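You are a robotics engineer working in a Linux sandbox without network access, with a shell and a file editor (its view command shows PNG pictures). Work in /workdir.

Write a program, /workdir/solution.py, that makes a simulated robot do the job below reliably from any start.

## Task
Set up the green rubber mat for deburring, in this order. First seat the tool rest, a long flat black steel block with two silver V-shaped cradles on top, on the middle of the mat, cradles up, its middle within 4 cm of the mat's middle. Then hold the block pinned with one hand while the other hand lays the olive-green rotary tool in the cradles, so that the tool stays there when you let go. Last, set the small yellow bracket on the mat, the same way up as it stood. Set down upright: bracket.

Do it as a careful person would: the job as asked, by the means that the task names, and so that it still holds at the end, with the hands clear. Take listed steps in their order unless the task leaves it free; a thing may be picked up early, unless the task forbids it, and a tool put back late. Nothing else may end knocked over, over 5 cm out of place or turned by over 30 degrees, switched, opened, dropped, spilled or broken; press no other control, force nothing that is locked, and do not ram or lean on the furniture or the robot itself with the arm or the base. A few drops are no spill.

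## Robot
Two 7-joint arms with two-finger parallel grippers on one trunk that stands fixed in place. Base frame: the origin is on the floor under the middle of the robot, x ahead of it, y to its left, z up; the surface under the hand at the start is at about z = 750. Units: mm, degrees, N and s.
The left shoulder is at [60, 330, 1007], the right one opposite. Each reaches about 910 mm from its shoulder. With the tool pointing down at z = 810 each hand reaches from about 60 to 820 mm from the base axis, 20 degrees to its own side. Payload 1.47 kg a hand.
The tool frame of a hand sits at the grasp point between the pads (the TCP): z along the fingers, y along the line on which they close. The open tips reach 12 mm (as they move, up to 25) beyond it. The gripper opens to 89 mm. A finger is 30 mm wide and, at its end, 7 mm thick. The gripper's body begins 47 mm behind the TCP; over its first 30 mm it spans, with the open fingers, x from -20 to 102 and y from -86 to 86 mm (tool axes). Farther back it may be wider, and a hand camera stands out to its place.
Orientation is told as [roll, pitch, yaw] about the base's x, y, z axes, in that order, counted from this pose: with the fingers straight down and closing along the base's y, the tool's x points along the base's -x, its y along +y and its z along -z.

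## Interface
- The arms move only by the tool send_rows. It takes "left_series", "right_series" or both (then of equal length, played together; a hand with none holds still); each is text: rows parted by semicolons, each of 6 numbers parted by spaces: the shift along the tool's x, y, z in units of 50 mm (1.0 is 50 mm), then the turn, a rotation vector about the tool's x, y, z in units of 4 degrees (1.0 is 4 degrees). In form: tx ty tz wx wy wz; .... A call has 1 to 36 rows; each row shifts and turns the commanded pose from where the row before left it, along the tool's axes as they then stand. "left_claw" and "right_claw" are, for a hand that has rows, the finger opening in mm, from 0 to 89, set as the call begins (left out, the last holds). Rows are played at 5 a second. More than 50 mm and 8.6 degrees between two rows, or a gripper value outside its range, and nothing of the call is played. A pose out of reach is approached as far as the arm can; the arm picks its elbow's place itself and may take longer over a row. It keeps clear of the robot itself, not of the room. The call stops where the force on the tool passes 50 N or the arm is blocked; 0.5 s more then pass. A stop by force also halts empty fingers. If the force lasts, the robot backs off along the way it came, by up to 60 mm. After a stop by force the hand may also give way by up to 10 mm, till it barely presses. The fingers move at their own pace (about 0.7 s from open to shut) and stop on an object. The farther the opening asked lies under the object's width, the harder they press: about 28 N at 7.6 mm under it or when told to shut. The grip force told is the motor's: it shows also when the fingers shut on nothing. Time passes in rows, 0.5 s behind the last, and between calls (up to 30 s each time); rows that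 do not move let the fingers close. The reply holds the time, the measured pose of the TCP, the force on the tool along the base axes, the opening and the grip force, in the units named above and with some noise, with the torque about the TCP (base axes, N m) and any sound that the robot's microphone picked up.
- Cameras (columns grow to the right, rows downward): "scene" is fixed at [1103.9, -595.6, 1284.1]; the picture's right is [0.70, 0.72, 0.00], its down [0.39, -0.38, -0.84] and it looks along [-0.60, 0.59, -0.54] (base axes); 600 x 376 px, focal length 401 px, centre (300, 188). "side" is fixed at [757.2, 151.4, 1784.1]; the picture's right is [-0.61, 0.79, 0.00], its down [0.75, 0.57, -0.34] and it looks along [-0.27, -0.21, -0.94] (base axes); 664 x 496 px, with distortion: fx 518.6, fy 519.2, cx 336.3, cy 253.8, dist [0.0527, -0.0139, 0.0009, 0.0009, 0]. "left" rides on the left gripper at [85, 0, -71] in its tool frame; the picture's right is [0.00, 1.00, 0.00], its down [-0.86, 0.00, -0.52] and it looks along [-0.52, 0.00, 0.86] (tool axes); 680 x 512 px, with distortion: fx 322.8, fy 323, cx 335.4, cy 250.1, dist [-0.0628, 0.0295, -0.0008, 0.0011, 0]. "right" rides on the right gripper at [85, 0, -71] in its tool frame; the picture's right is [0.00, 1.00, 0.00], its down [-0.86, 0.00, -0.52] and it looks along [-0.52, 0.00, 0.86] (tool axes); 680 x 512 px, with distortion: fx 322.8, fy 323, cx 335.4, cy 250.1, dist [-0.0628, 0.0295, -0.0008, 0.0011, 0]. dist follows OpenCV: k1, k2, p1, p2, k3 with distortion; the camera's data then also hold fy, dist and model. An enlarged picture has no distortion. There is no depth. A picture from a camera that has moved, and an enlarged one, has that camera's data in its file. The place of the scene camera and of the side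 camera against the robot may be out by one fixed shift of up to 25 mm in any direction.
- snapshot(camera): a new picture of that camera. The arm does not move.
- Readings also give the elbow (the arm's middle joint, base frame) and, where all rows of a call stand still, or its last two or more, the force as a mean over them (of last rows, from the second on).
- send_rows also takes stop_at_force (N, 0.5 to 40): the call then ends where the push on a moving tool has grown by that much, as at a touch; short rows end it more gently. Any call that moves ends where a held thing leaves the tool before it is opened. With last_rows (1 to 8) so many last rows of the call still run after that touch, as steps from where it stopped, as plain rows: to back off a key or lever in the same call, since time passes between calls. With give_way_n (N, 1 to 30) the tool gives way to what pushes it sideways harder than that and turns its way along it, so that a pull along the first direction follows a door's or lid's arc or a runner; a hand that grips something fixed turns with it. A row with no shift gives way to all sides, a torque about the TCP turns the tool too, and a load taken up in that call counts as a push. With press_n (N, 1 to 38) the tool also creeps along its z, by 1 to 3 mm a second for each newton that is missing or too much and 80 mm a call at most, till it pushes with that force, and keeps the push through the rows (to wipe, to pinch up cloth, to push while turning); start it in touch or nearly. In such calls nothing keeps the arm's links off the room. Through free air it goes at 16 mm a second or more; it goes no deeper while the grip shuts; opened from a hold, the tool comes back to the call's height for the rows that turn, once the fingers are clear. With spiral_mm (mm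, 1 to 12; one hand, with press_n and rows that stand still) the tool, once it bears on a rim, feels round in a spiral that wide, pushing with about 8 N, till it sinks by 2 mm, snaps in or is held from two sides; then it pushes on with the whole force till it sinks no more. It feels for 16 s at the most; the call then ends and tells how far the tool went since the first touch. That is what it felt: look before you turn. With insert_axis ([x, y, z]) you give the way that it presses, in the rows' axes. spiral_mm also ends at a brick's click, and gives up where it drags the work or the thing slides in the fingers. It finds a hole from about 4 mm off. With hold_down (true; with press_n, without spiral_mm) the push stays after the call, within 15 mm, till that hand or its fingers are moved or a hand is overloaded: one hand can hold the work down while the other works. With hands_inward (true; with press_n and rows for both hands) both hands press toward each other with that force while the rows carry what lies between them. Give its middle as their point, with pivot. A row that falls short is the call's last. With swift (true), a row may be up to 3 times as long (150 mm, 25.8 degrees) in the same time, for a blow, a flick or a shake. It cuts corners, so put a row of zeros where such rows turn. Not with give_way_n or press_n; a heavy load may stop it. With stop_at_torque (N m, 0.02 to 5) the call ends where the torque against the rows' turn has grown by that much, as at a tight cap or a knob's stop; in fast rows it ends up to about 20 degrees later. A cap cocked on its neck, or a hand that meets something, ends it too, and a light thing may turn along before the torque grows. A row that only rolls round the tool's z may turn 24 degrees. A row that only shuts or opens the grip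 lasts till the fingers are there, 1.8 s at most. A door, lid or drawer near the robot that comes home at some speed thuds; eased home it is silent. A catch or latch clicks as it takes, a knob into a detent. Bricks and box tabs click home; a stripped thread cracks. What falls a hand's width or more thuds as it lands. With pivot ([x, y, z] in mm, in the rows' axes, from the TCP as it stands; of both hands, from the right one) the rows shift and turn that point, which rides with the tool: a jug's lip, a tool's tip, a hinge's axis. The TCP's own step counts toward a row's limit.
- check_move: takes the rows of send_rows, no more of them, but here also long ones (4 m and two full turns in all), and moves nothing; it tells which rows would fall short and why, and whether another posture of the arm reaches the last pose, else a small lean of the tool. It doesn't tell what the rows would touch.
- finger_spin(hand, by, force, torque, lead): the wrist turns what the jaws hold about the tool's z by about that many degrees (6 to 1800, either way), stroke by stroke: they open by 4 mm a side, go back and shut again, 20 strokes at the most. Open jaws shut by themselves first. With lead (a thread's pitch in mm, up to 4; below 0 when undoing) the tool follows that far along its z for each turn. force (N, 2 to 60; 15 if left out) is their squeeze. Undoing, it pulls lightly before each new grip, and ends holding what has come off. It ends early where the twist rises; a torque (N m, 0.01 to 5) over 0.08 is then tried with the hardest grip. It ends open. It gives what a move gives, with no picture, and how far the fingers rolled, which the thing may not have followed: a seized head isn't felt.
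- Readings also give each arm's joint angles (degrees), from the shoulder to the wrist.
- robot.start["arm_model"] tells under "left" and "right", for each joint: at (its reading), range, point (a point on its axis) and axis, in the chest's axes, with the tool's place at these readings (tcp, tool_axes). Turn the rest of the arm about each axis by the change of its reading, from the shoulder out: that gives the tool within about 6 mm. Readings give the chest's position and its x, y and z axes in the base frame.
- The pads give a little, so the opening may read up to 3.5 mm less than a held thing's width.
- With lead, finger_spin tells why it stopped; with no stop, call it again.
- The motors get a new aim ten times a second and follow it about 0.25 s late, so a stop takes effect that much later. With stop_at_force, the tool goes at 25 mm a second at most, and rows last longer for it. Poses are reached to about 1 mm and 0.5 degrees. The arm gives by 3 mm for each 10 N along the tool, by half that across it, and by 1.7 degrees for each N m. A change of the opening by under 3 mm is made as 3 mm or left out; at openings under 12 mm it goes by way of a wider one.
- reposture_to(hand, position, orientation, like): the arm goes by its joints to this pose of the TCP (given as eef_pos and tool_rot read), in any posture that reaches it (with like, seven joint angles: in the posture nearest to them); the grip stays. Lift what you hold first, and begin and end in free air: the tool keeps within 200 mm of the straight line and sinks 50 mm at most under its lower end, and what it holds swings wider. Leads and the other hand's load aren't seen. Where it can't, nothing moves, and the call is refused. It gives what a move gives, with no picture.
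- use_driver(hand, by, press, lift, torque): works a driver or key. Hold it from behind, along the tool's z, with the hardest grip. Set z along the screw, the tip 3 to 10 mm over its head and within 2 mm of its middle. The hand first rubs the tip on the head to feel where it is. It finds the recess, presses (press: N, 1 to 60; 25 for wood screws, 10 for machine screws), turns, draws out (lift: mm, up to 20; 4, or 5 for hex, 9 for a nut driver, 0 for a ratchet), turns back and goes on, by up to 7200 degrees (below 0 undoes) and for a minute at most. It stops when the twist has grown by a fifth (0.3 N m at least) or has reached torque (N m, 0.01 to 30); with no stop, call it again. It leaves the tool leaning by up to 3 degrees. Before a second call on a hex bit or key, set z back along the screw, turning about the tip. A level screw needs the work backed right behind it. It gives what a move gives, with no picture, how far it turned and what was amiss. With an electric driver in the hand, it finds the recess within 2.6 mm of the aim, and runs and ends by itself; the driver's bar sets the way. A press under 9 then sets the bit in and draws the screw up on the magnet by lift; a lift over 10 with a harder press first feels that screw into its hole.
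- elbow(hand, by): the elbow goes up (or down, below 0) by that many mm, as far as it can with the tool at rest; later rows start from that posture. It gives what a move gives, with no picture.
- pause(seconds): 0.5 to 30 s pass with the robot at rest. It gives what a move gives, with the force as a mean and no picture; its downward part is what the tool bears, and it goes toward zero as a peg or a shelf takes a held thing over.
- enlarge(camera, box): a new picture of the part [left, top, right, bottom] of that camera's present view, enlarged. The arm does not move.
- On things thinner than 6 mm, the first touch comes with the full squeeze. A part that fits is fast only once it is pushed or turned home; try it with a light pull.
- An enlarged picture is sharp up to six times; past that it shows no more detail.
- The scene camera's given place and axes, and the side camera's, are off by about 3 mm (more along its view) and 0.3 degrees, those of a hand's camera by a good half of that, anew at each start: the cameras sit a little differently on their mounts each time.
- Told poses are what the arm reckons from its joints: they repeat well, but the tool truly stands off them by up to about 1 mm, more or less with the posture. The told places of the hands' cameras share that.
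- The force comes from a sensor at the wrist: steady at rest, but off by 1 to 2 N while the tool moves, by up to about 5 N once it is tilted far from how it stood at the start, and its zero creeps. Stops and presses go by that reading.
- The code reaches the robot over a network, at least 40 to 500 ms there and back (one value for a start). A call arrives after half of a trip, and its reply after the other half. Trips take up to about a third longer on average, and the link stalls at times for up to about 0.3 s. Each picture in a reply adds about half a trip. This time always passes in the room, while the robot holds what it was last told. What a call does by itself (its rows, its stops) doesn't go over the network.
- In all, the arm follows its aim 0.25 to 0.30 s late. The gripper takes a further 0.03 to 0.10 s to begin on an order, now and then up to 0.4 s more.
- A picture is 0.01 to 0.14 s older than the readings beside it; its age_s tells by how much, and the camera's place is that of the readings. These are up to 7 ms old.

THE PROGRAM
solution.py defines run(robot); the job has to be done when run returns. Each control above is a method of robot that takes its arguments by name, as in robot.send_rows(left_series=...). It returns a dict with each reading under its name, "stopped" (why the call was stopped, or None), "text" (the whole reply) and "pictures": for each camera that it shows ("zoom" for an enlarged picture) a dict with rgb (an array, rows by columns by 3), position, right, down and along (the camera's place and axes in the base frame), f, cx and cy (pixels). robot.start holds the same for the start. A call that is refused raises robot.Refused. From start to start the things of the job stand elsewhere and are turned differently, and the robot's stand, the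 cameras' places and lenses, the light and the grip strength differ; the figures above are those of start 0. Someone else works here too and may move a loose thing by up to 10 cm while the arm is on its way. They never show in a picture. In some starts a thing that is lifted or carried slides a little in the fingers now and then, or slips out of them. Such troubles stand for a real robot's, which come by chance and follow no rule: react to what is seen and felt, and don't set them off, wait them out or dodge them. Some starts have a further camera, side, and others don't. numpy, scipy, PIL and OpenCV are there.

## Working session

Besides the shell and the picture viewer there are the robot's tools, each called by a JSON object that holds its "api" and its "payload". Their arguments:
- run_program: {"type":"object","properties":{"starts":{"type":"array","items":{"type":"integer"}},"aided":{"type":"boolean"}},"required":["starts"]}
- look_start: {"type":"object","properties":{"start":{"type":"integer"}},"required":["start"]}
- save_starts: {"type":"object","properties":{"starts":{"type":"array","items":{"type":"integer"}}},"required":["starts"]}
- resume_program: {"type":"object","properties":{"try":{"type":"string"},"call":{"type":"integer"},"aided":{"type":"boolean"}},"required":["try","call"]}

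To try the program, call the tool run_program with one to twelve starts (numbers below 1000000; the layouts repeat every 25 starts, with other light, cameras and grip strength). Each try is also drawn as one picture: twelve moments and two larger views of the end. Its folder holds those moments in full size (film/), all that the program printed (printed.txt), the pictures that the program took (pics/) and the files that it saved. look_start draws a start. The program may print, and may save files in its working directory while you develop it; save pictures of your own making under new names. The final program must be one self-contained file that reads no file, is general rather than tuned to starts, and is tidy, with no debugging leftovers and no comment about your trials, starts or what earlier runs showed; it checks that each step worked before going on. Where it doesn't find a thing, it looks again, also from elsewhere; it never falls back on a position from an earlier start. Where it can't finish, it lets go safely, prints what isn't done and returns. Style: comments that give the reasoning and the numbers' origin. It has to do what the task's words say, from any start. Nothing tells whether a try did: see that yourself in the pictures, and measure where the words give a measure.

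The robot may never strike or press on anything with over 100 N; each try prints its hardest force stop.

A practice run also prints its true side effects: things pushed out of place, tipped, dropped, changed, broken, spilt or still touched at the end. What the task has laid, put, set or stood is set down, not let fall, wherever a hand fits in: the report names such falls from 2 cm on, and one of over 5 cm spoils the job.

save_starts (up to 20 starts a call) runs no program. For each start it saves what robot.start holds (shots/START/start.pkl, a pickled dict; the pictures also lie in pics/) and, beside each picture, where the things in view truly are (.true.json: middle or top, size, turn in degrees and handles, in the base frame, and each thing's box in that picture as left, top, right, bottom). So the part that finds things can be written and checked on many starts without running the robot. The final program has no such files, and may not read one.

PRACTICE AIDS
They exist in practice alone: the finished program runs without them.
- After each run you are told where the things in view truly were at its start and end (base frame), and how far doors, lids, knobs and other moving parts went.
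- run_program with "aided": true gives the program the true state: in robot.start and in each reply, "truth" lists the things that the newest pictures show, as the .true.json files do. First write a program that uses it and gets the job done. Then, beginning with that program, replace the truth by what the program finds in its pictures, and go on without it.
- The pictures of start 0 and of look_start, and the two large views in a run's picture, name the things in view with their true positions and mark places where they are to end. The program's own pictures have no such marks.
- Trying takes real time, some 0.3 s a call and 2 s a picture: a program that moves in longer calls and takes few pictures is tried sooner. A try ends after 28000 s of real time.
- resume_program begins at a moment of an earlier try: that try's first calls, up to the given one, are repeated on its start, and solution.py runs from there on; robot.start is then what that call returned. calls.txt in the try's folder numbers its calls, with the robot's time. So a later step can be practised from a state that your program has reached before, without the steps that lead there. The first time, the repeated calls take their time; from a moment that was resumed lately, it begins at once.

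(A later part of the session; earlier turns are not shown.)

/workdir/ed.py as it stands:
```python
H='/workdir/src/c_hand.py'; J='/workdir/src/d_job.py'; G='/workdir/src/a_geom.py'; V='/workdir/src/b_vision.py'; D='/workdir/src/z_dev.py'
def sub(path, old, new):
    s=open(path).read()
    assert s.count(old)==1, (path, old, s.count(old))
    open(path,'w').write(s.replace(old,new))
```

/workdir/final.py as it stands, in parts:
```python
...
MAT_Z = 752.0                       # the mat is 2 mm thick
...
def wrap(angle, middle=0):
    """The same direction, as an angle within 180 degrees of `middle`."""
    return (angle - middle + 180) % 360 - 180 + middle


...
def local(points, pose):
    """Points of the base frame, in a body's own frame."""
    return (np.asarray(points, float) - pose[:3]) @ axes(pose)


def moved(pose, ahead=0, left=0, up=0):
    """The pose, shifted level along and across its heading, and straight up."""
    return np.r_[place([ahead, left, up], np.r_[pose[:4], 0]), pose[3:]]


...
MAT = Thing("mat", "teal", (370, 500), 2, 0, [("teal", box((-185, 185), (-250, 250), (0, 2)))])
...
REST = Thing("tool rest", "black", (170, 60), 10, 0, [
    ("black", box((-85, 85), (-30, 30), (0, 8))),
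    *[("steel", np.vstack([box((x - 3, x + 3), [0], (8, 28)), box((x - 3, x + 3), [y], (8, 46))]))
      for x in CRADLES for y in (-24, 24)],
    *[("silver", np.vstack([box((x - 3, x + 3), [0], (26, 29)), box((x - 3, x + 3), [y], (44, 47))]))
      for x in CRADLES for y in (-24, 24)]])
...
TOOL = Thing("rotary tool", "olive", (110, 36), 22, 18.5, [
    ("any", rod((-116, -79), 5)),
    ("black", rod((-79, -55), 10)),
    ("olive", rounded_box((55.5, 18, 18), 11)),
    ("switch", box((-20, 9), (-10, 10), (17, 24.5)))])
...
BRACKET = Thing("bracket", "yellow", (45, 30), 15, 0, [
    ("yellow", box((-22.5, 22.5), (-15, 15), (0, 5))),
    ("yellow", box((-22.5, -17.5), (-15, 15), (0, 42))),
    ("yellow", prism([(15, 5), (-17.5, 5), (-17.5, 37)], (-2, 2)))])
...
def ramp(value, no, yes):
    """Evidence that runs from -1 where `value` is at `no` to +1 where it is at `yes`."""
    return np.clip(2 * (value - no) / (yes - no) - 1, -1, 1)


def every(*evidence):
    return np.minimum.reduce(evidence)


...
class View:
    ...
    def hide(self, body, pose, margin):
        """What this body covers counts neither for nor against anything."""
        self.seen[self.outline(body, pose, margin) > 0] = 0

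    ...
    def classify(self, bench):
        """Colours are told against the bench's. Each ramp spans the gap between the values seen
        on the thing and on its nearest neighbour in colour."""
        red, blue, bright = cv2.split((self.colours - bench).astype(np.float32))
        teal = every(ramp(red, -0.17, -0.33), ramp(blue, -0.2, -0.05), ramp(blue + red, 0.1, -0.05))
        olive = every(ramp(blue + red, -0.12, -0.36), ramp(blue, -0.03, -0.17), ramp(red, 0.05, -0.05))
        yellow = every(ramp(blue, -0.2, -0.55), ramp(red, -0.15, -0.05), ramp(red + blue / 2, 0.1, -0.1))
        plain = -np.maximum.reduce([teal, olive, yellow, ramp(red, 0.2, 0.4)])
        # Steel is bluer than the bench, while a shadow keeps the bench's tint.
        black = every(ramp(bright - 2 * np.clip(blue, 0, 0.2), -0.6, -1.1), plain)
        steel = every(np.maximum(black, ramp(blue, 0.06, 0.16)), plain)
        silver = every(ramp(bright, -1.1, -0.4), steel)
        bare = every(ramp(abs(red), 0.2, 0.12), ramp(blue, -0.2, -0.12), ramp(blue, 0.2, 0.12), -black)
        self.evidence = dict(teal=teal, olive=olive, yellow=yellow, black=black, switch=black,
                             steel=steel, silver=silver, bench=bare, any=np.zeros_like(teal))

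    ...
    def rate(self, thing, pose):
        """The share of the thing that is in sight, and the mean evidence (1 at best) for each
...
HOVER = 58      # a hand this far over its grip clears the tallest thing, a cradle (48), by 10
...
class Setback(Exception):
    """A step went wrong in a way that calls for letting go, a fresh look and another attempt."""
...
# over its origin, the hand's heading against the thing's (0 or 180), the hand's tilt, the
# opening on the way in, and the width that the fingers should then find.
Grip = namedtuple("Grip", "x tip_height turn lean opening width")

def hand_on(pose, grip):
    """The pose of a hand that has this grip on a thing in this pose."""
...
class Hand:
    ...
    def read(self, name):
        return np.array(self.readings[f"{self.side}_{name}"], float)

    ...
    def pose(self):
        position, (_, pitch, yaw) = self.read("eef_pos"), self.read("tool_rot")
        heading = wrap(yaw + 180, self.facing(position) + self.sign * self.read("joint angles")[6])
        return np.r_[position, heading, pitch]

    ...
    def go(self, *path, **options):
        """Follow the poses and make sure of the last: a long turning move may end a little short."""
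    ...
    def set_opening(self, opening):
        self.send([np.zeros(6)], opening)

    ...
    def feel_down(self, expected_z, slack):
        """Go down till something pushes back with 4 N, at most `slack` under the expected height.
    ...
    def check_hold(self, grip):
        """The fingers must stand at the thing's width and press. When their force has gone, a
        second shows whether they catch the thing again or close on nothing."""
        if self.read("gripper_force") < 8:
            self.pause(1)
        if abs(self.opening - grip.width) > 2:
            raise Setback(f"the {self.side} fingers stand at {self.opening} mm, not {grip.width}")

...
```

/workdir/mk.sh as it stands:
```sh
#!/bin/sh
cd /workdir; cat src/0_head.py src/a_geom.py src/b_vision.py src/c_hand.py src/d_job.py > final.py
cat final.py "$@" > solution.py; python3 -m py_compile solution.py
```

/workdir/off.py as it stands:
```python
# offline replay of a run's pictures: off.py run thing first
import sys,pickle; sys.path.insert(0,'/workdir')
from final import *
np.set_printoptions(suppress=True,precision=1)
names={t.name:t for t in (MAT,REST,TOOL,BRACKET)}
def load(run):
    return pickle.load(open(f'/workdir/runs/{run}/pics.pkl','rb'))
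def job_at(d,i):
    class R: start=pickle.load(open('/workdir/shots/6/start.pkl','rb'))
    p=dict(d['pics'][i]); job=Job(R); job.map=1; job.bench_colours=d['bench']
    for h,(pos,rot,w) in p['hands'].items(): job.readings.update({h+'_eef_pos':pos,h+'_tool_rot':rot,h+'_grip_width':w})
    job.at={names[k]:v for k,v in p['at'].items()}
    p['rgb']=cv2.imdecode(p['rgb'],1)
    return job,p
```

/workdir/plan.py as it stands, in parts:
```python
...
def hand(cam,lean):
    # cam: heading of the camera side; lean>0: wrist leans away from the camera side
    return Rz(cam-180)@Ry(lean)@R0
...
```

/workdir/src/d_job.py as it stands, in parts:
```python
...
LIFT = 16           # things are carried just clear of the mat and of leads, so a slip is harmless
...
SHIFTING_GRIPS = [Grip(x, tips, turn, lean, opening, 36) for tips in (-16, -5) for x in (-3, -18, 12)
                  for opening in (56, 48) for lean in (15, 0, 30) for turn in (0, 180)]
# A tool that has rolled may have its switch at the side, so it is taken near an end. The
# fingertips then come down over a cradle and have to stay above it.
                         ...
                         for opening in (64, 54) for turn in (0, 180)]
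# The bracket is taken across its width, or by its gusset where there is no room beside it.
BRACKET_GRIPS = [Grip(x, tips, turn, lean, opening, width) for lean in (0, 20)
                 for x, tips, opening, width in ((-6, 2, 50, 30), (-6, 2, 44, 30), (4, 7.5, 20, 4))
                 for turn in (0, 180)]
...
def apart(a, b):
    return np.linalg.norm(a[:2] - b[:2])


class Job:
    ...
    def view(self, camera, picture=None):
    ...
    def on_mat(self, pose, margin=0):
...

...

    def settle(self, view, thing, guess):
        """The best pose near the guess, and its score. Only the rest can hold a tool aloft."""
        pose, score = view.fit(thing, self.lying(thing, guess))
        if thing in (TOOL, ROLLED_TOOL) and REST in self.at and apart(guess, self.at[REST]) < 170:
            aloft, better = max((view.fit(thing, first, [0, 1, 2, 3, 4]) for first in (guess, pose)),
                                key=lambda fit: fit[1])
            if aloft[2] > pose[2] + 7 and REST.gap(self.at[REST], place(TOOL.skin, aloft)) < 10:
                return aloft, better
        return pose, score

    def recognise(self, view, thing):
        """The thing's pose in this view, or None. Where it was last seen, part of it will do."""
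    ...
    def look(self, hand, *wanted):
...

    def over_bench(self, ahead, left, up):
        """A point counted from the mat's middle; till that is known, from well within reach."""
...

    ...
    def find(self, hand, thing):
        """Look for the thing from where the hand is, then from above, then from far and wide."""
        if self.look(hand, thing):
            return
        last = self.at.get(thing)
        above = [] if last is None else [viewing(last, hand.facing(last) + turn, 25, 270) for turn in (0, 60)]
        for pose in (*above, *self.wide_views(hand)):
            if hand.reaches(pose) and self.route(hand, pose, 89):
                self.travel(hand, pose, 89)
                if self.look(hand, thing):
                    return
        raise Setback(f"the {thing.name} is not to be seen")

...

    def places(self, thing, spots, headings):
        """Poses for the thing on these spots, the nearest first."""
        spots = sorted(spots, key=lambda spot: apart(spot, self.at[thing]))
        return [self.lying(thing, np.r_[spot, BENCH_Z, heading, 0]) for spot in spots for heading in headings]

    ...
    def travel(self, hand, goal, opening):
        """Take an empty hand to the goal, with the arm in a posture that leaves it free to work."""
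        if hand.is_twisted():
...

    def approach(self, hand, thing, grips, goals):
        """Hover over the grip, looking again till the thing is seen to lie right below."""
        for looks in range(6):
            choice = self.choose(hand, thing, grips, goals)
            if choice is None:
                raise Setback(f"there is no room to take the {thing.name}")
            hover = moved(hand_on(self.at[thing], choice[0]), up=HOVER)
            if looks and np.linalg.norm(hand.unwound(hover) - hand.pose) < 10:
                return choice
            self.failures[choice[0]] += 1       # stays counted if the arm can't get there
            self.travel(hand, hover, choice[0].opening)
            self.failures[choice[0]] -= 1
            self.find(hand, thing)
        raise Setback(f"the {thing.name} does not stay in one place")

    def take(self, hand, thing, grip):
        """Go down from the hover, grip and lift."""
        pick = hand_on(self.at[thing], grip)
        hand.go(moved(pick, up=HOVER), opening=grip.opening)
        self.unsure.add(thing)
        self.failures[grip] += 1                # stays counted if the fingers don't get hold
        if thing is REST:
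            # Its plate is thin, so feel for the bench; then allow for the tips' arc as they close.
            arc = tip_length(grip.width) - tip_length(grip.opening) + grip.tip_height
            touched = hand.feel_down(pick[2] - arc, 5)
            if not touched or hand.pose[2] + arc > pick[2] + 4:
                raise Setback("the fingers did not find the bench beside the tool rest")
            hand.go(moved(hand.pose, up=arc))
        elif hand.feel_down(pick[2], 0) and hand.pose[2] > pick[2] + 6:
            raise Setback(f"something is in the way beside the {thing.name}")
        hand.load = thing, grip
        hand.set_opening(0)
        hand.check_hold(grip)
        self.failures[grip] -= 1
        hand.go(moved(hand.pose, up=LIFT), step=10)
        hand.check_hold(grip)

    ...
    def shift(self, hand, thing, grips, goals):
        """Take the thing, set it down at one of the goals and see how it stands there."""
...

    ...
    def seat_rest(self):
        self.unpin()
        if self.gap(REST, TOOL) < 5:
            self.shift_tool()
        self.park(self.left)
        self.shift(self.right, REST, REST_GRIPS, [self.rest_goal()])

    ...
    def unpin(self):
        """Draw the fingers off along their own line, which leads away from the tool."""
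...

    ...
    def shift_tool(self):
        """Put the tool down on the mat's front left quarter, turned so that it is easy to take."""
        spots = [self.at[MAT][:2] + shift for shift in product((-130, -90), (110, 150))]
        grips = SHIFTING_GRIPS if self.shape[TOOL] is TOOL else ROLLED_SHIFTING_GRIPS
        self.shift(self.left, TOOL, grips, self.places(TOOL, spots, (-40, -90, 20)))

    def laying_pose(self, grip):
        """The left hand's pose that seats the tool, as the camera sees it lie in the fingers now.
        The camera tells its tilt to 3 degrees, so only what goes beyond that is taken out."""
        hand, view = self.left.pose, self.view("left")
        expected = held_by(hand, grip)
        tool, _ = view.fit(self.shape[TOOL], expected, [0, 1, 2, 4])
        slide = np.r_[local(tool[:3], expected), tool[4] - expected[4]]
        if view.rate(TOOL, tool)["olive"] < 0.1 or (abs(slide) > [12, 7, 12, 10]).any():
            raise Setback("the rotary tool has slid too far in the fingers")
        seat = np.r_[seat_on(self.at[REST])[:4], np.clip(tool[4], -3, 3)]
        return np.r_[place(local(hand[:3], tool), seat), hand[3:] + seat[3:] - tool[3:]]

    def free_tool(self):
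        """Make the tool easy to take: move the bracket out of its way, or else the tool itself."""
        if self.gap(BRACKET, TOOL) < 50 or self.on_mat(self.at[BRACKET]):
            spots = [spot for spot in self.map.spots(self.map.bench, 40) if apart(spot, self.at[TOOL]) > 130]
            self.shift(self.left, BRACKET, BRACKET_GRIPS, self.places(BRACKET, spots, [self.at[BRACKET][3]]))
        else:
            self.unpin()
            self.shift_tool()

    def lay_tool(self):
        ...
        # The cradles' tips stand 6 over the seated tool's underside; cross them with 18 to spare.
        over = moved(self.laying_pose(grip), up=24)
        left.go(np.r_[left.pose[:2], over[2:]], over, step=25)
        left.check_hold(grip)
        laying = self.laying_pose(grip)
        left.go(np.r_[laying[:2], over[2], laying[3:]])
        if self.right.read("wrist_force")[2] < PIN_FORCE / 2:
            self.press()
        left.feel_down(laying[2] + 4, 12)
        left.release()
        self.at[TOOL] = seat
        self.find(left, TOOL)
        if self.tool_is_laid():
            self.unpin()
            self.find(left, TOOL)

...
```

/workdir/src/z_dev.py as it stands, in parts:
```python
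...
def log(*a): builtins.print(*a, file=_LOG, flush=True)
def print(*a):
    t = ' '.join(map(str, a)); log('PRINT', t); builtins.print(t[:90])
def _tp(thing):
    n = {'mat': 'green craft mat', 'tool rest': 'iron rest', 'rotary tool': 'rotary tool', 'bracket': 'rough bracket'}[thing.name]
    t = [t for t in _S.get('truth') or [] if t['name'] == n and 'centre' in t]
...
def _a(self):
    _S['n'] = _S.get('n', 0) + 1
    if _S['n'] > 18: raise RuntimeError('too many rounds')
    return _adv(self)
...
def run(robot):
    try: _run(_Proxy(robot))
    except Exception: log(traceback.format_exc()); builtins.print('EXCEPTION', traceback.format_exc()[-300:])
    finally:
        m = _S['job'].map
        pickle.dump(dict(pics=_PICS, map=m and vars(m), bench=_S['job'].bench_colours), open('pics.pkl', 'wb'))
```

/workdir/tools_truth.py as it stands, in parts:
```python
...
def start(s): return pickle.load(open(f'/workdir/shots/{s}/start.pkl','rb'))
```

View /workdir/v/a.png

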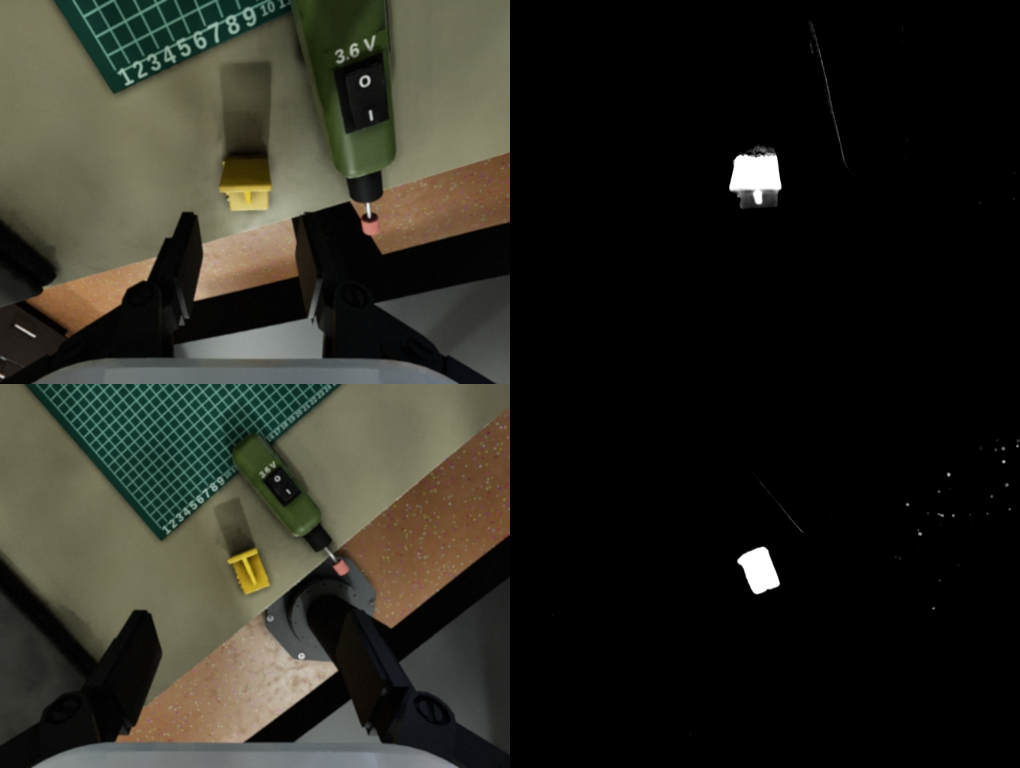

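```bash
cd /workdir && cat > ev.py <<'E'
# offline: re-run recognise on all stored pictures. ev.py thingname run-glob...
from off import *
import glob,os
from multiprocessing import Pool
TN={'mat': 'green craft mat', 'tool rest': 'iron rest', 'rotary tool': 'rotary tool', 'bracket': 'rough bracket'}
def tp(truth,thing):
    t=[t for t in truth or [] if t['name']==TN[thing.name] and 'centre' in t]
    if not t: return None
    t=t[0]; c=t['centre']
    if thing is MAT: return np.array([c[0], c[1], 750, t['yaw'] + (90 if t['size'][0] > 400 else 0), 0.])
    if thing is REST: return np.array([c[0], c[1], c[2] - 24, t['yaw'] + 90, t['tilt']])
    if thing is TOOL: return moved(np.array([*c, t['yaw'] + 90, t['tilt']]), 11)
    return np.array([c[0], c[1], c[2] - 21, t['yaw'], t['tilt']])
def one(a):
    run,thing=a; thing=names[thing]; d=load(run); out=[]
    for i,q in enumerate(d['pics']):
        if thing.name not in [f[0] for f in q.get('fits',[])]: continue
        job,p=job_at(d,i)
        if MAT not in job.at: continue
        v=job.view(p['cam'],p)
        for o in (TOOL,BRACKET,REST,MAT):
            if o is thing: break
            if o in job.at and (t:=tp(p['truth'],o)) is not None: v.hide(o,np.r_[t[:4],0],3)
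        r=job.recognise(v,thing); t=tp(p['truth'],thing)
        if t is None: continue
        ra=v.rate(job.shape[thing],r if r is not None else np.r_[t[:4],0])
        e=None if r is None else np.r_[local(r[:3],np.r_[t[:4],0]),wrap(r[3]-t[3])]
        out.append((run,i,e,{k:round(float(x),2) for k,x in ra.items() if k!='any'}))
    return out
if __name__=='__main__':
    cv2.setNumThreads(1)
    runs=[os.path.basename(os.path.dirname(f)) for g in sys.argv[2:] for f in sorted(glob.glob(f'runs/{g}*/pics.pkl'))]
    with Pool(2) as P: R=sum(P.map(one,[(r,sys.argv[1]) for r in runs]),[])
    ok=[r for r in R if r[2] is not None]; E=np.array([r[2] for r in ok])
    print(len(R),'looks',len(ok),'found; rms',np.sqrt((E**2).mean(0)),'max',abs(E).max(0))
    for k in ok[0][3]: print(' ',k,np.sort([r[3].get(k,9) for r in ok])[:6].tolist())
    for r in R:
        if r[2] is None or (abs(r[2])>[5,5,5,4]).any(): print(*r)
E
python3 ev.py bracket 011 014 018
python3 - <<'E'
import sys; sys.path.insert(0,'/workdir')
from ed import *
sub(V,'''        yellow = every(ramp(blue, -0.2, -0.55), ramp(red, -0.15, -0.05), ramp(red + blue / 2, 0.1, -0.1))
''','''        matt = blue - 0.7 * np.clip(bright, 0, 0.5)     # gloss makes the bracket brighter and bluer
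        yellow = every(ramp(matt, -0.2, -0.55), ramp(red, -0.15, -0.05), ramp(red + matt / 2, 0.1, -0.1))
''')
E
sh mk.sh src/z_dev.py; python3 ev.py bracket 011 014 018
```

```text
91 looks 86 found; rms [ 4.1  1.4  0.  18.8] max [ 35.9   3.5   0.  173.8]
  in sight [0.46, 0.81, 0.92, 0.95, 1.0, 1.0]
  yellow [0.44, 0.53, 0.71, 0.72, 0.74, 0.74]
  ring [0.58, 0.89, 0.91, 0.91, 0.91, 0.92]
011_start127 15 None {'in sight': 0.64, 'yellow': 0.83, 'ring': 0.84}
014_start8 13 [-35.9   2.6   0.  173.8] {'in sight': 0.81, 'yellow': 0.98, 'ring': 0.58}
014_start9 4 None {'in sight': 0.01, 'yellow': -1.0, 'ring': 0.5}
018_start18 13 None {'in sight': 0.2, 'yellow': 0.57, 'ring': 1.0}
018_start19 4 None {'in sight': 1.0, 'yellow': 0.37, 'ring': 0.95}
018_start19 6 None {'in sight': 1.0, 'yellow': 0.3, 'ring': 0.96}
91 looks 88 found; rms [ 4.3  1.4  0.  18.5] max [ 38.5   3.5   0.  173.7]
  in sight [0.47, 0.81, 0.92, 0.95, 1.0, 1.0]
  yellow [0.73, 0.74, 0.75, 0.76, 0.79, 0.79]
  ring [0.55, 0.89, 0.9, 0.91, 0.91, 0.92]
011_start127 15 None {'in sight': 0.64, 'yellow': 0.83, 'ring': 0.84}
014_start8 13 [-38.5   3.    0.  173.7] {'in sight': 0.81, 'yellow': 0.98, 'ring': 0.55}
014_start9 4 None {'in sight': 0.01, 'yellow': -1.0, 'ring': 0.5}
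018_start18 13 None {'in sight': 0.2, 'yellow': 0.59, 'ring': 1.0}
```

```bash
cd /workdir && python3 - <<'E'
import sys; sys.path.insert(0,'/workdir')
from ed import *
sub(J,'''        """Look for the thing from where the hand is, then from above, then from far and wide."""
        if self.look(hand, thing):
            return
        last =''','''        if not self.look(hand, thing):
            self.search(hand, thing)

    def search(self, hand, thing):
        """Look for the thing from above where it last was, then from far and wide."""
        last =''')
sub(J,'''            hover = moved(hand_on(self.at[thing], choice[0]), up=HOVER)
''','''            grip, expected = choice[0], self.at[thing]
            hover = moved(hand_on(expected, grip), up=HOVER)
''')
sub(J,'''            self.failures[choice[0]] += 1       # stays counted if the arm can't get there
            self.travel(hand, hover, choice[0].opening)
            self.failures[choice[0]] -= 1
            self.find(hand, thing)
''','''            self.failures[grip] += 1            # stays counted if the hand can't get there, or see
            self.travel(hand, hover, grip.opening)
            if not self.look(hand, thing):
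                self.search(hand, thing)
                if apart(self.at[thing], expected) < 10:
                    continue
            self.failures[grip] -= 1
''')
sub(J,'''    def places(self, thing, spots, headings):
        """Poses for the thing on these spots, the nearest first."""
        spots = sorted(spots, key=lambda spot: apart(spot, self.at[thing]))
''','''    def places(self, thing, spots, headings, near):
        """Poses for the thing on these spots, the nearest to a point first."""
        spots = sorted(spots, key=lambda spot: apart(spot, near))
''')
sub(J,"self.places(TOOL, spots, (-40, -90, 20))","self.places(TOOL, spots, (-40, -90, 20), self.at[TOOL])")
sub(J,'''            spots = [spot for spot in self.map.spots(self.map.bench, 40) if apart(spot, self.at[TOOL]) > 130]
            self.shift(self.left, BRACKET, BRACKET_GRIPS, self.places(BRACKET, spots, [self.at[BRACKET][3]]))
''','''            spots = [spot for spot in self.map.spots(self.map.bench, 40) if apart(spot, self.at[TOOL]) > 130]
            self.shift_bracket(spots, self.at[BRACKET])
''')
sub(J,'''        self.unpin()
        spots = [spot for spot in self.map.spots(self.map.mat, 45) if self.on_mat(np.r_[spot, MAT_Z], 50)]
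        self.shift(self.left, BRACKET, BRACKET_GRIPS, self.places(BRACKET, spots, [self.at[BRACKET][3]]))
''','''        """The bracket goes in front of the tool, well inside the mat."""
        self.unpin()
        spots = [spot for spot in self.map.spots(self.map.mat, 45) if self.on_mat(np.r_[spot, MAT_Z], 55)]
        self.shift_bracket(spots, self.over_bench(-110, 30, 0))
''')
sub(J,'''    def laying_pose(self, grip):''','''    def shift_bracket(self, spots, near):
        headings = self.at[BRACKET][3] + np.array([0, -45, 45])
        self.shift(self.left, BRACKET, BRACKET_GRIPS, self.places(BRACKET, spots, headings, near))

    def laying_pose(self, grip):''')
sub(D,"_S['n'] > 18","_S['n'] > 36")
E
cat > src/z_drop.py <<'E'
# dev: drop the tool on the way to the cradles, a few times
_lp = Job.laying_pose
def _drop(self, grip):
    r = _lp(self, grip)
    rng = _S.setdefault('rng', np.random.default_rng(int(abs(self.robot.start['left_eef_pos'][0] * 10)) + SEED))
    _S['drops'] = _S.get('drops', 0) + 1
    if _S['drops'] <= 3:
        side = -np.sign(local(r[:3], self.left.pose)[1])
        off, along = rng.uniform(12, 55), rng.uniform(-15, 15)
        over = moved(r, up=24, left=side * off, ahead=-abs(along))
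        log('DROP', off, along)
        self.left.go(np.r_[self.left.pose[:2], over[2:]], over, step=25)
        self.left.set_opening(80)
        self.left.go(moved(self.left.pose, up=30)); self.left.set_opening(0)
        raise Setback('test drop')
    return r
Job.laying_pose = _drop
SEED = 0
E
sh mk.sh src/z_dev.py src/z_drop.py
```

```text
(no output)
```

{"api": "run_program", "payload": {"starts": [22,23,11,12], "aided": true}}

```text
start 22: the program ran to its end; ended at 736 s after 510 calls; force stops 0; side effects: iron rest is still touched; picture: runs/019_start22/film.png
truly, at the start (base frame, mm): iron rest middle [402.0, -158.0, 774.0], turned 12.0 degrees; green craft mat middle [645.0, -78.0, 751.0], turned -90.0 degrees; rotary tool middle [408.0, 40.0, 769.0], turned -90.0 degrees; iron rest top [402.0, -158.0, 778.0], turned 12.0 degrees; rough bracket middle [365.0, 110.0, 771.0], turned -80.0 degrees; rotary tool power switch middle [414.0, 40.0, 793.0], turned to -7.0 degrees (shut -7.0, open 7.0); grinding stone middle [314.0, 40.0, 767.0], turned to 0.0 degrees (shut 0.0, open 360.0); computer mouse middle [465.0, -428.0, 765.0], turned -96.0 degrees; filament tube middle [656.0, -494.0, 1097.0]; laptop lid middle [490.0, 520.0, 774.0], turned to -0.0 degrees (shut 0.0, open 115.0)
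truly, at the end (base frame, mm): iron rest middle [649.0, -76.0, 776.0], turned -158.0 degrees; green craft mat middle [647.0, -78.0, 751.0], turned -90.0 degrees; rotary tool middle [639.0, -46.0, 804.0], turned -159.0 degrees; iron rest top [649.0, -76.0, 780.0], turned -158.0 degrees; rough bracket middle [380.0, 180.0, 771.0], turned -81.0 degrees; rotary tool power switch middle [658.0, -45.0, 819.0], turned to -7.0 degrees (shut -7.0, open 7.0); grinding stone middle [603.0, 41.0, 801.0], turned to 0.2 degrees (shut 0.0, open 360.0); orange test lead middle [844.0, -360.0, 753.0]; computer mouse middle [465.0, -428.0, 765.0], turned -96.0 degrees; usb cable middle [845.0, 275.0, 753.0]
truly, parts that move: rotary tool power switch turns from -7 (shut) to 7 (open) degrees: -7 at the start, -7 to -7 on the way, -7 at the end; grinding stone turns from 0 (shut) to 360 (open) degrees: 0 at the start, 0 to 0.2 on the way, 0.2 at the end; laptop lid turns from 0 (shut) to 115 (open) degrees: -0 at the start, -0 to -0 on the way, -0 at the end; green organiser box left clip turns from 0 (shut) to 80 (open) degrees: 0 at the start, 0 to 0 on the way, 0 at the end; green organiser box right clip turns from 0 (shut) to 80 (open) degrees: 0 at the start, 0 to 0 on the way, 0 at the end; blue spring clamp jaw turns from 0 (shut) to 38 (open) degrees: -0 at the start, -0 to -0 on the way, -0 at the end; green organiser box lid turns from 0 (shut) to 110 (open) degrees: -0 at the start, -0 to -0 on the way, -0 at the end
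Setback: test drop
Setback: the left fingers stand at 51 mm, not 36
Setback: the left fingers stand at 51 mm, not 36
Setback: the left fingers stand at 51 mm, not 36
Setback: the left fingers stand at 51 mm, not 36
Setback: the left fingers stand at 51 mm, not 36
Setback: the left fingers stand at 51 mm, not 36
Setback: the left fingers stand at 51 mm, not 36
Setback: the left fingers stand at 51 mm, not 36
Setback: the left fingers stand at 51 mm, not 36
Setback: the left fingers stand at 51 mm, not 36
Setback: the left fingers stand at 51 mm, not 36
Setback: the left fingers stand at 51 mm, not 36
Setback: the left fingers stand at 51 mm, not 36
Setback: the left fingers stand at 51 mm, not 36
Setback: the left fingers stand at 51 mm, not 36
Setback: the left fingers stand at 51 mm, not 36
Setback: the left fingers stand at 51 mm, not 36
Setback: the left fingers stand at 51 mm, not 36
Setback: the left fingers stand at 51 mm, not 36
Setback: the left fingers stand at 51 mm, not 36
Setback: the left fingers stand at 51 mm, not 36
Setback: the left fingers stand at 51 mm, not 36
Setback: the left fingers stand at 51 mm, not 36
Setback: the left fingers stand at 51 mm, not 36
Setback: the left fingers stand at 51 mm, not 36
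Setback: the left fingers stand at 51 mm, not 36
Setback: the left fingers stand at 51 mm, not 36
Setback: the left fingers stand at 51 mm, not 36
Setback: the left fingers stand at 51 mm, not 36
Setback: the left fingers stand at 51 mm, not 36
Setback: the left fingers stand at 51 mm, not 36
EXCEPTION 
         ~~~~^^^^^^^^^^^^^^^
  File "solution.py", line 1068, in run
    if job.advance():
       ~~~~~~~~~~~^^
  File "solution.py", line 1136, in _a
    if _S['n'] > 36: raise RuntimeError('too many rounds')
                     ^^^^^^^^^^^^^^^^^^^^^^^^^^^^^^^^^^^^^
RuntimeError: too many rounds

start 23: the program ran to its end; ended at 189 s after 127 calls; force stops 0; side effects: rotary was dropped, not set down; picture: runs/019_start23/film.png
truly, at the start (base frame, mm): iron rest middle [343.0, -361.0, 774.0], turned 8.0 degrees; green craft mat middle [595.0, -178.0, 751.0], turned -90.0 degrees; rotary tool middle [358.0, -60.0, 769.0], turned -90.0 degrees; iron rest top [343.0, -361.0, 778.0], turned 8.0 degrees; rough bracket middle [445.0, 168.0, 771.0], turned 31.0 degrees; filament tube middle [606.0, -594.0, 1097.0]; rotary tool power switch middle [364.0, -60.0, 793.0], turned to -7.0 degrees (shut -7.0, open 7.0); feeder tube middle [755.0, -535.0, 1129.0]; computer mouse middle [415.0, -528.0, 765.0], turned -96.0 degrees; grinding stone middle [264.0, -60.0, 767.0], turned to 0.0 degrees (shut 0.0, open 360.0); desk printer print head middle [587.0, -754.0, 924.0], slid to 0.0 (shut 0.0, open 140.0); desk printer gantry middle [641.0, -754.0, 896.0], slid to -0.0 (shut 0.0, open 240.0); orange test lead middle [794.0, -460.0, 753.0]; black build plate middle [580.0, -799.0, 854.0], turned -90.0 degrees; desk printer bed middle [588.0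, -797.0, 846.0], slid to 0.0 (shut 0.0, open 110.0)
truly, at the end (base frame, mm): iron rest middle [594.0, -182.0, 776.0], turned -158.0 degrees; green craft mat middle [596.0, -178.0, 751.0], turned -90.0 degrees; rotary tool middle [523.0, -180.0, 770.0], turned 4.0 degrees; iron rest top [594.0, -182.0, 780.0], turned -158.0 degrees; rough bracket middle [445.0, 168.0, 771.0], turned 31.0 degrees; rotary tool power switch middle [504.0, -196.0, 770.0], turned to -7.0 degrees (shut -7.0, open 7.0); grinding stone middle [483.0, -95.0, 770.0], turned to -0.4 degrees (shut 0.0, open 360.0); computer mouse middle [415.0, -528.0, 765.0], turned -96.0 degrees; filament tube middle [606.0, -594.0, 1097.0]; green organiser box left clip middle [941.0, -199.0, 831.0], turned to 0.0 degrees (shut 0.0, open 80.0); usb cable middle [795.0, 175.0, 753.0]; blue spring clamp middle [971.0, -82.0, 813.0], turned -90.0 degrees; card reader middle [975.0, -81.0, 962.0], turned -98.0 degrees; feeder tube middle [755.0, -535.0, 1129.0]; green organiser box right clip middle [941.0, -315.0, 831.0], turned to 0.0 degrees (shut 0.0, open 80.0); orange test lead middle [794.0, -460.0, 753.0]
truly, parts that move: rotary tool power switch turns from -7 (shut) to 7 (open) degrees: -7 at the start, -7 to -7 on the way, -7 at the end; grinding stone turns from 0 (shut) to 360 (open) degrees: 0 at the start, -0.4 to 0 on the way, -0.4 at the end; desk printer print head slides from 0 (shut) to 140 (open) mm: 0 at the start, 0 to 0 on the way, 0 at the end; desk printer gantry slides from 0 (shut) to 240 (open) mm: -0 at the start, -0 to -0 on the way, -0 at the end; desk printer bed slides from 0 (shut) to 110 (open) mm: 0 at the start, 0 to 0 on the way, 0 at the end; laptop lid turns from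 0 (shut) to 115 (open) degrees: -0 at the start, -0 to -0 on the way, -0 at the end; belt tension knob turns from 0 (shut) to 360 (open) degrees: 0 at the start, 0 to 0 on the way, 0 at the end; green organiser box left clip turns from 0 (shut) to 80 (open) degrees: 0 at the start, 0 to 0 on the way, 0 at the end
Setback: test drop
Setback: there is no room to take the rotary tool
Setback: there is no room to take the rotary tool
Setback: there is no room to take the rotary tool
Setback: there is no room to take the rotary tool
Setback: there is no room to take the rotary tool
Setback: there is no room to take the rotary tool
Setback: there is no room to take the rotary tool
Setback: there is no room to take the rotary tool
Setback: there is no room to take the rotary tool
Setback: there is no room to take the rotary tool
Setback: there is no room to take the rotary tool
Setback: there is no room to take the rotary tool
Setback: there is no room to take the rotary tool
Setback: there is no room to take the rotary tool
Setback: there is no room to take the rotary tool
Setback: there is no room to take the rotary tool
Setback: there is no room to take the rotary tool
Setback: there is no room to take the rotary tool
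Setback: there is no room to take the rotary tool
Setback: there is no room to take the rotary tool
Setback: there is no room to take the rotary tool
Setback: there is no room to take the rotary tool
Setback: there is no room to take the rotary tool
Setback: there is no room to take the rotary tool
Setback: there is no room to take the rotary tool
Setback: there is no room to take the rotary tool
Setback: there is no room to take the rotary tool
Setback: there is no room to take the rotary tool
Setback: there is no room to take the rotary tool
Setback: there is no room to take the rotary tool
Setback: there is no room to take the rotary tool
Setback: there is no room to take the rotary tool
EXCEPTION 
         ~~~~^^^^^^^^^^^^^^^
  File "solution.py", line 1068, in run
    if job.advance():
       ~~~~~~~~~~~^^
  File "solution.py", line 1136, in _a
    if _S['n'] > 36: raise RuntimeError('too many rounds')
                     ^^^^^^^^^^^^^^^^^^^^^^^^^^^^^^^^^^^^^
RuntimeError: too many rounds

start 11: the program ran to its end; ended at 745 s after 501 calls; force stops 0; side effects: iron rest is still touched; picture: runs/019_start11/film.png
truly, at the start (base frame, mm): iron rest middle [340.0, -12.0, 774.0], turned -19.0 degrees; green craft mat middle [595.0, 22.0, 751.0], turned -90.0 degrees; rotary tool middle [358.0, 140.0, 769.0], turned -90.0 degrees; iron rest top [340.0, -12.0, 778.0], turned -19.0 degrees; rough bracket middle [432.0, 327.0, 771.0], turned -99.0 degrees; rotary tool power switch middle [364.0, 140.0, 793.0], turned to -7.0 degrees (shut -7.0, open 7.0); grinding stone middle [264.0, 140.0, 767.0], turned to 0.0 degrees (shut 0.0, open 360.0); filament tube middle [606.0, -394.0, 1097.0]; computer mouse middle [415.0, -328.0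, 765.0], turned -96.0 degrees; feeder tube middle [755.0, -335.0, 1129.0]
truly, at the end (base frame, mm): iron rest middle [597.0, 23.0, 776.0], turned -157.0 degrees; green craft mat middle [597.0, 23.0, 751.0], turned -90.0 degrees; rotary tool middle [582.0, 53.0, 804.0], turned -158.0 degrees; iron rest top [597.0, 23.0, 780.0], turned -157.0 degrees; rough bracket middle [432.0, 327.0, 771.0], turned -99.0 degrees; rotary tool power switch middle [598.0, 53.0, 822.0], turned to -7.0 degrees (shut -7.0, open 7.0); grinding stone middle [545.0, 139.0, 801.0], turned to 0.2 degrees (shut 0.0, open 360.0); orange test lead middle [794.0, -260.0, 753.0]; green organiser box left clip middle [941.0, 1.0, 831.0], turned to 0.0 degrees (shut 0.0, open 80.0); green organiser box right clip middle [941.0, -115.0, 831.0], turned to 0.0 degrees (shut 0.0, open 80.0); computer mouse middle [415.0, -328.0, 765.0], turned -96.0 degrees; green organiser box middle [1010.0, -57.0, 822.0], turned -90.0 degrees; green organiser box lid middle [1011.0, -57.0, 842.0], turned to -0.0 degrees (shut 0.0, open 110.0); usb cable middle [795.0, 375.0, 753.0]; needle file case middle [1035.0, -46.0, 857.0], turned -68.0 degrees
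truly, parts that move: rotary tool power switch turns from -7 (shut) to 7 (open) degrees: -7 at the start, -7 to -7 on the way, -7 at the end; grinding stone turns from 0 (shut) to 360 (open) degrees: 0 at the start, 0 to 0.2 on the way, 0.2 at the end; desk printer print head slides from 0 (shut) to 140 (open) mm: 0 at the start, 0 to 0 on the way, 0 at the end; laptop lid turns from 0 (shut) to 115 (open) degrees: -0 at the start, -0 to -0 on the way, -0 at the end; green organiser box left clip turns from 0 (shut) to 80 (open) degrees: 0 at the start, 0 to 0 on the way, 0 at the end; green organiser box right clip turns from 0 (shut) to 80 (open) degrees: 0 at the start, 0 to 0 on the way, 0 at the end; blue spring clamp jaw turns from 0 (shut) to 38 (open) degrees: -0 at the start, -0 to -0 on the way, -0 at the end; green organiser box lid turns from 0 (shut) to 110 (open) degrees: -0 at the start, -0 to -0 on the way, -0 at the end
Setback: test drop
Setback: the left fingers stand at 51 mm, not 36
Setback: the left fingers stand at 51 mm, not 36
Setback: the left fingers stand at 51 mm, not 36
Setback: the left fingers stand at 51 mm, not 36
Setback: the left fingers stand at 51 mm, not 36
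Setback: the left fingers stand at 51 mm, not 36
Setback: the left fingers stand at 51 mm, not 36
Setback: the left fingers stand at 51 mm, not 36
Setback: the left fingers stand at 51 mm, not 36
Setback: the left fingers stand at 51 mm, not 36
Setback: the left fingers stand at 51 mm, not 36
Setback: the left fingers stand at 51 mm, not 36
Setback: the left fingers stand at 51 mm, not 36
Setback: the left fingers stand at 51 mm, not 36
Setback: the left fingers stand at 51 mm, not 36
Setback: the left fingers stand at 51 mm, not 36
Setback: the left fingers stand at 51 mm, not 36
Setback: the left fingers stand at 51 mm, not 36
Setback: stopped in row 2 (left hand): the held thing left the tool; the commanded pose is
Setback: the left fingers stand at 51 mm, not 36
Setback: the left fingers stand at 51 mm, not 36
Setback: the left fingers stand at 50 mm, not 36
Setback: the left fingers stand at 51 mm, not 36
Setback: the left fingers stand at 50 mm, not 36
Setback: the left fingers stand at 50 mm, not 36
Setback: the left fingers stand at 51 mm, not 36
Setback: the left fingers stand at 51 mm, not 36
Setback: the left fingers stand at 50 mm, not 36
Setback: the left fingers stand at 51 mm, not 36
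Setback: the left fingers stand at 51 mm, not 36
Setback: the left fingers stand at 51 mm, not 36
Setback: the left fingers stand at 51 mm, not 36
EXCEPTION 
         ~~~~^^^^^^^^^^^^^^^
  File "solution.py", line 1068, in run
    if job.advance():
       ~~~~~~~~~~~^^
  File "solution.py", line 1136, in _a
    if _S['n'] > 36: raise RuntimeError('too many rounds')
                     ^^^^^^^^^^^^^^^^^^^^^^^^^^^^^^^^^^^^^
RuntimeError: too many rounds

start 12: the program ran to its end; ended at 178 s after 133 calls; force stops 0; side effects: none; picture: runs/019_start12/film.png
truly, at the start (base frame, mm): iron rest middle [436.0, -350.0, 774.0], turned 32.0 degrees; green craft mat middle [695.0, -178.0, 751.0], turned -90.0 degrees; rotary tool middle [458.0, -60.0, 769.0], turned -90.0 degrees; iron rest top [436.0, -350.0, 778.0], turned 32.0 degrees; rough bracket middle [680.0, 158.0, 771.0], turned 15.0 degrees; rotary tool power switch middle [464.0, -60.0, 793.0], turned to -7.0 degrees (shut -7.0, open 7.0); grinding stone middle [364.0, -60.0, 767.0], turned to 0.0 degrees (shut 0.0, open 360.0); computer mouse middle [515.0, -528.0, 765.0], turned -96.0 degrees; filament tube middle [706.0, -594.0, 1097.0]
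truly, at the end (base frame, mm): iron rest middle [699.0, -178.0, 776.0], turned -158.0 degrees; green craft mat middle [696.0, -178.0, 751.0], turned -90.0 degrees; rotary tool middle [638.0, -172.0, 770.0], turned -5.0 degrees; iron rest top [699.0, -178.0, 780.0], turned -158.0 degrees; rough bracket middle [680.0, 158.0, 771.0], turned 15.0 degrees; grinding stone middle [609.0, -83.0, 770.0], turned to -0.3 degrees (shut 0.0, open 360.0); rotary tool power switch middle [618.0, -186.0, 770.0], turned to -7.0 degrees (shut -7.0, open 7.0); computer mouse middle [515.0, -528.0, 765.0], turned -96.0 degrees; filament tube middle [706.0, -594.0, 1097.0]; usb cable middle [895.0, 175.0, 753.0]; orange test lead middle [894.0, -460.0, 753.0]
truly, parts that move: rotary tool power switch turns from -7 (shut) to 7 (open) degrees: -7 at the start, -7 to -7 on the way, -7 at the end; grinding stone turns from 0 (shut) to 360 (open) degrees: 0 at the start, -0.3 to 0 on the way, -0.3 at the end; laptop lid turns from 0 (shut) to 115 (open) degrees: -0 at the start, -0 to -0 on the way, -0 at the end; belt tension knob turns from 0 (shut) to 360 (open) degrees: 0 at the start, 0 to 0 on the way, 0 at the end; green organiser box left clip turns from 0 (shut) to 80 (open) degrees: 0 at the start, 0 to 0 on the way, 0 at the end; green organiser box right clip turns from 0 (shut) to 80 (open) degrees: 0 at the start, 0 to 0 on the way, 0 at the end; blue spring clamp jaw turns from 0 (shut) to 38 (open) degrees: -0 at the start, -0 to -0 on the way, -0 at the end
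Setback: stopped in row 14 (right hand): the held thing left the tool; the commanded pose 
Setback: test drop
Setback: there is no room to take the rotary tool
Setback: there is no room to take the rotary tool
Setback: there is no room to take the rotary tool
Setback: there is no room to take the rotary tool
Setback: there is no room to take the rotary tool
Setback: there is no room to take the rotary tool
Setback: there is no room to take the rotary tool
Setback: there is no room to take the rotary tool
Setback: there is no room to take the rotary tool
Setback: there is no room to take the rotary tool
Setback: there is no room to take the rotary tool
Setback: there is no room to take the rotary tool
Setback: there is no room to take the rotary tool
Setback: there is no room to take the rotary tool
Setback: there is no room to take the rotary tool
Setback: there is no room to take the rotary tool
Setback: there is no room to take the rotary tool
Setback: there is no room to take the rotary tool
Setback: there is no room to take the rotary tool
Setback: there is no room to take the rotary tool
Setback: there is no room to take the rotary tool
Setback: there is no room to take the rotary tool
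Setback: there is no room to take the rotary tool
Setback: there is no room to take the rotary tool
Setback: there is no room to take the rotary tool
Setback: there is no room to take the rotary tool
Setback: there is no room to take the rotary tool
Setback: there is no room to take the rotary tool
Setback: there is no room to take the rotary tool
Setback: there is no room to take the rotary tool
Setback: there is no room to take the rotary tool
EXCEPTION 
         ~~~~^^^^^^^^^^^^^^^
  File "solution.py", line 1068, in run
    if job.advance():
       ~~~~~~~~~~~^^
  File "solution.py", line 1136, in _a
    if _S['n'] > 36: raise RuntimeError('too many rounds')
                     ^^^^^^^^^^^^^^^^^^^^^^^^^^^^^^^^^^^^^
RuntimeError: too many rounds
```

```bash
cd /workdir && grep -h -A7 DROP runs/019*/log.txt | grep -E "DROP|SEE" | sed -E 's/ +/ /g' | cut -c1-190; grep -h TAKE runs/019*/log.txt | grep rotary | sort | uniq -c; python3 - <<'E'
import sys; sys.path.insert(0,'/workdir')
from ed import *
sub(H,'''# opening on the way in, and the width that the fingers should then find.
Grip = namedtuple("Grip", "x tip_height turn lean opening width")''','''# opening on the way in, the width that the fingers should then find, and how much more it may be.
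Grip = namedtuple("Grip", "x tip_height turn lean opening width leeway", defaults=[0])''')
sub(H,"        if abs(self.opening - grip.width) > 2:","        if not -2 <= self.opening - grip.width <= 2 + grip.leeway:")
s=open(J).read()
a=s.index("# A tool that has rolled may have"); b=s.index("# The bracket is taken across")
s=s[:a]+'''# A tool that has rolled may have its switch at the side, so it is taken near an end, where the
# fingertips have to stay above a cradle. If it lies on an edge, it is 51 across.
ROLLED_LAYING_GRIPS = [Grip(-42, -7, 0, 30, opening, 36, 15) for opening in (66, 56)]
ROLLED_SHIFTING_GRIPS = [Grip(x, tips, turn, 0, opening, 36, 15) for tips in (-16, -7, -3) for x in (31, -41)
                         for opening in (66, 56) for turn in (0, 180)]
# A tool that has fallen right beside the rest is drawn away by its collar.
COLLAR_GRIPS = [Grip(-75, tips, turn, 0, opening, 20) for tips in (-13, -6) for opening in (40, 30) for turn in (0, 180)]
'''+s[b:]
open(J,'w').write(s)
sub(J,"        grips = SHIFTING_GRIPS if self.shape[TOOL] is TOOL else ROLLED_SHIFTING_GRIPS\n","""        grips = SHIFTING_GRIPS if self.shape[TOOL] is TOOL else ROLLED_SHIFTING_GRIPS
        if not self.is_aloft(TOOL):
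            grips = grips + COLLAR_GRIPS
""")
sub(J,"    def settle(self, view, thing, guess):",'''    def is_aloft(self, thing):
        return self.at[thing][2] > MAT_Z + thing.origin_height + 15

    def settle(self, view, thing, guess):''')
sub(J,"        hand.go(moved(hand.pose, up=LIFT), step=10)\n","        hand.go(moved(hand.pose, up=LIFT + 20 * self.is_aloft(thing)), step=10)     # a V is 20 deep\n")
sub(J,"left.feel_down(laying[2] + 4, 12)","left.feel_down(laying[2] + 4, 17)")
sub(D,'''    t = ' '.join(map(str, a)); log('PRINT', t); builtins.print(t[:90])''','''    t = ' '.join(map(str, a)); log('PRINT', t)
    if t != _S.get('last') and not t.startswith('Done'): builtins.print(t[:70])
    _S['last'] = t''')
sub(D,"builtins.print('EXCEPTION', traceback.format_exc()[-300:])","builtins.print('EXCEPTION', traceback.format_exc()[-90:])")
E
sh mk.sh src/z_dev.py src/z_drop.py
```

```text
DROP 23.2009977993836 8.20658215380422
 SEE rotary tool [586.7 38.7 795.8 -67.5 28.1] err [ 1.7 -4.1 -8.2 1.5] truetilt 50.0 {'in sight': 0.51, 'black': 0.0, 'olive': 0.73, 'ring': 0.7} 0.9s
DROP 37.92919714672815 -7.866682806170674
 SEE rotary tool [ 638.4 -177.2 770.5 -74.1 0. ] err [-8.3 4.5 0.5 70.9] truetilt 90.0 {'in sight': 0.41, 'black': 0.0, 'olive': 0.84, 'ring': 0.9} 0.7s
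DROP 19.480793842618176 -11.07088199976513
 SEE rotary tool [643.1 -66. 791. -66.1 46.6] err [ 8.2 -3. -13. 2.9] truetilt 50.0 {'in sight': 0.52, 'black': 0.0, 'olive': 0.77, 'ring': 0.81} 0.5s
DROP 25.933094444503027 -8.00290257729067
 SEE rotary tool [ 526.9 -187.7 770.5 -65.6 0. ] err [-11.4 8.6 0.5 90.4] truetilt 90.0 {'in sight': 0.64, 'black': 0.0, 'olive': 0.86, 'ring': 0.97} 0.9s
      3  TAKE rotary tool (-3, -16, 0, 15, 56, 36)
      4  TAKE rotary tool (-3, -16, 0, 30, 60, 36)
      1  TAKE rotary tool (-3, -16, 180, 15, 56, 36)
      2  TAKE rotary tool (-42, -7, 0, 30, 54, 36)
     61  TAKE rotary tool (-42, -7, 0, 30, 64, 36)
```

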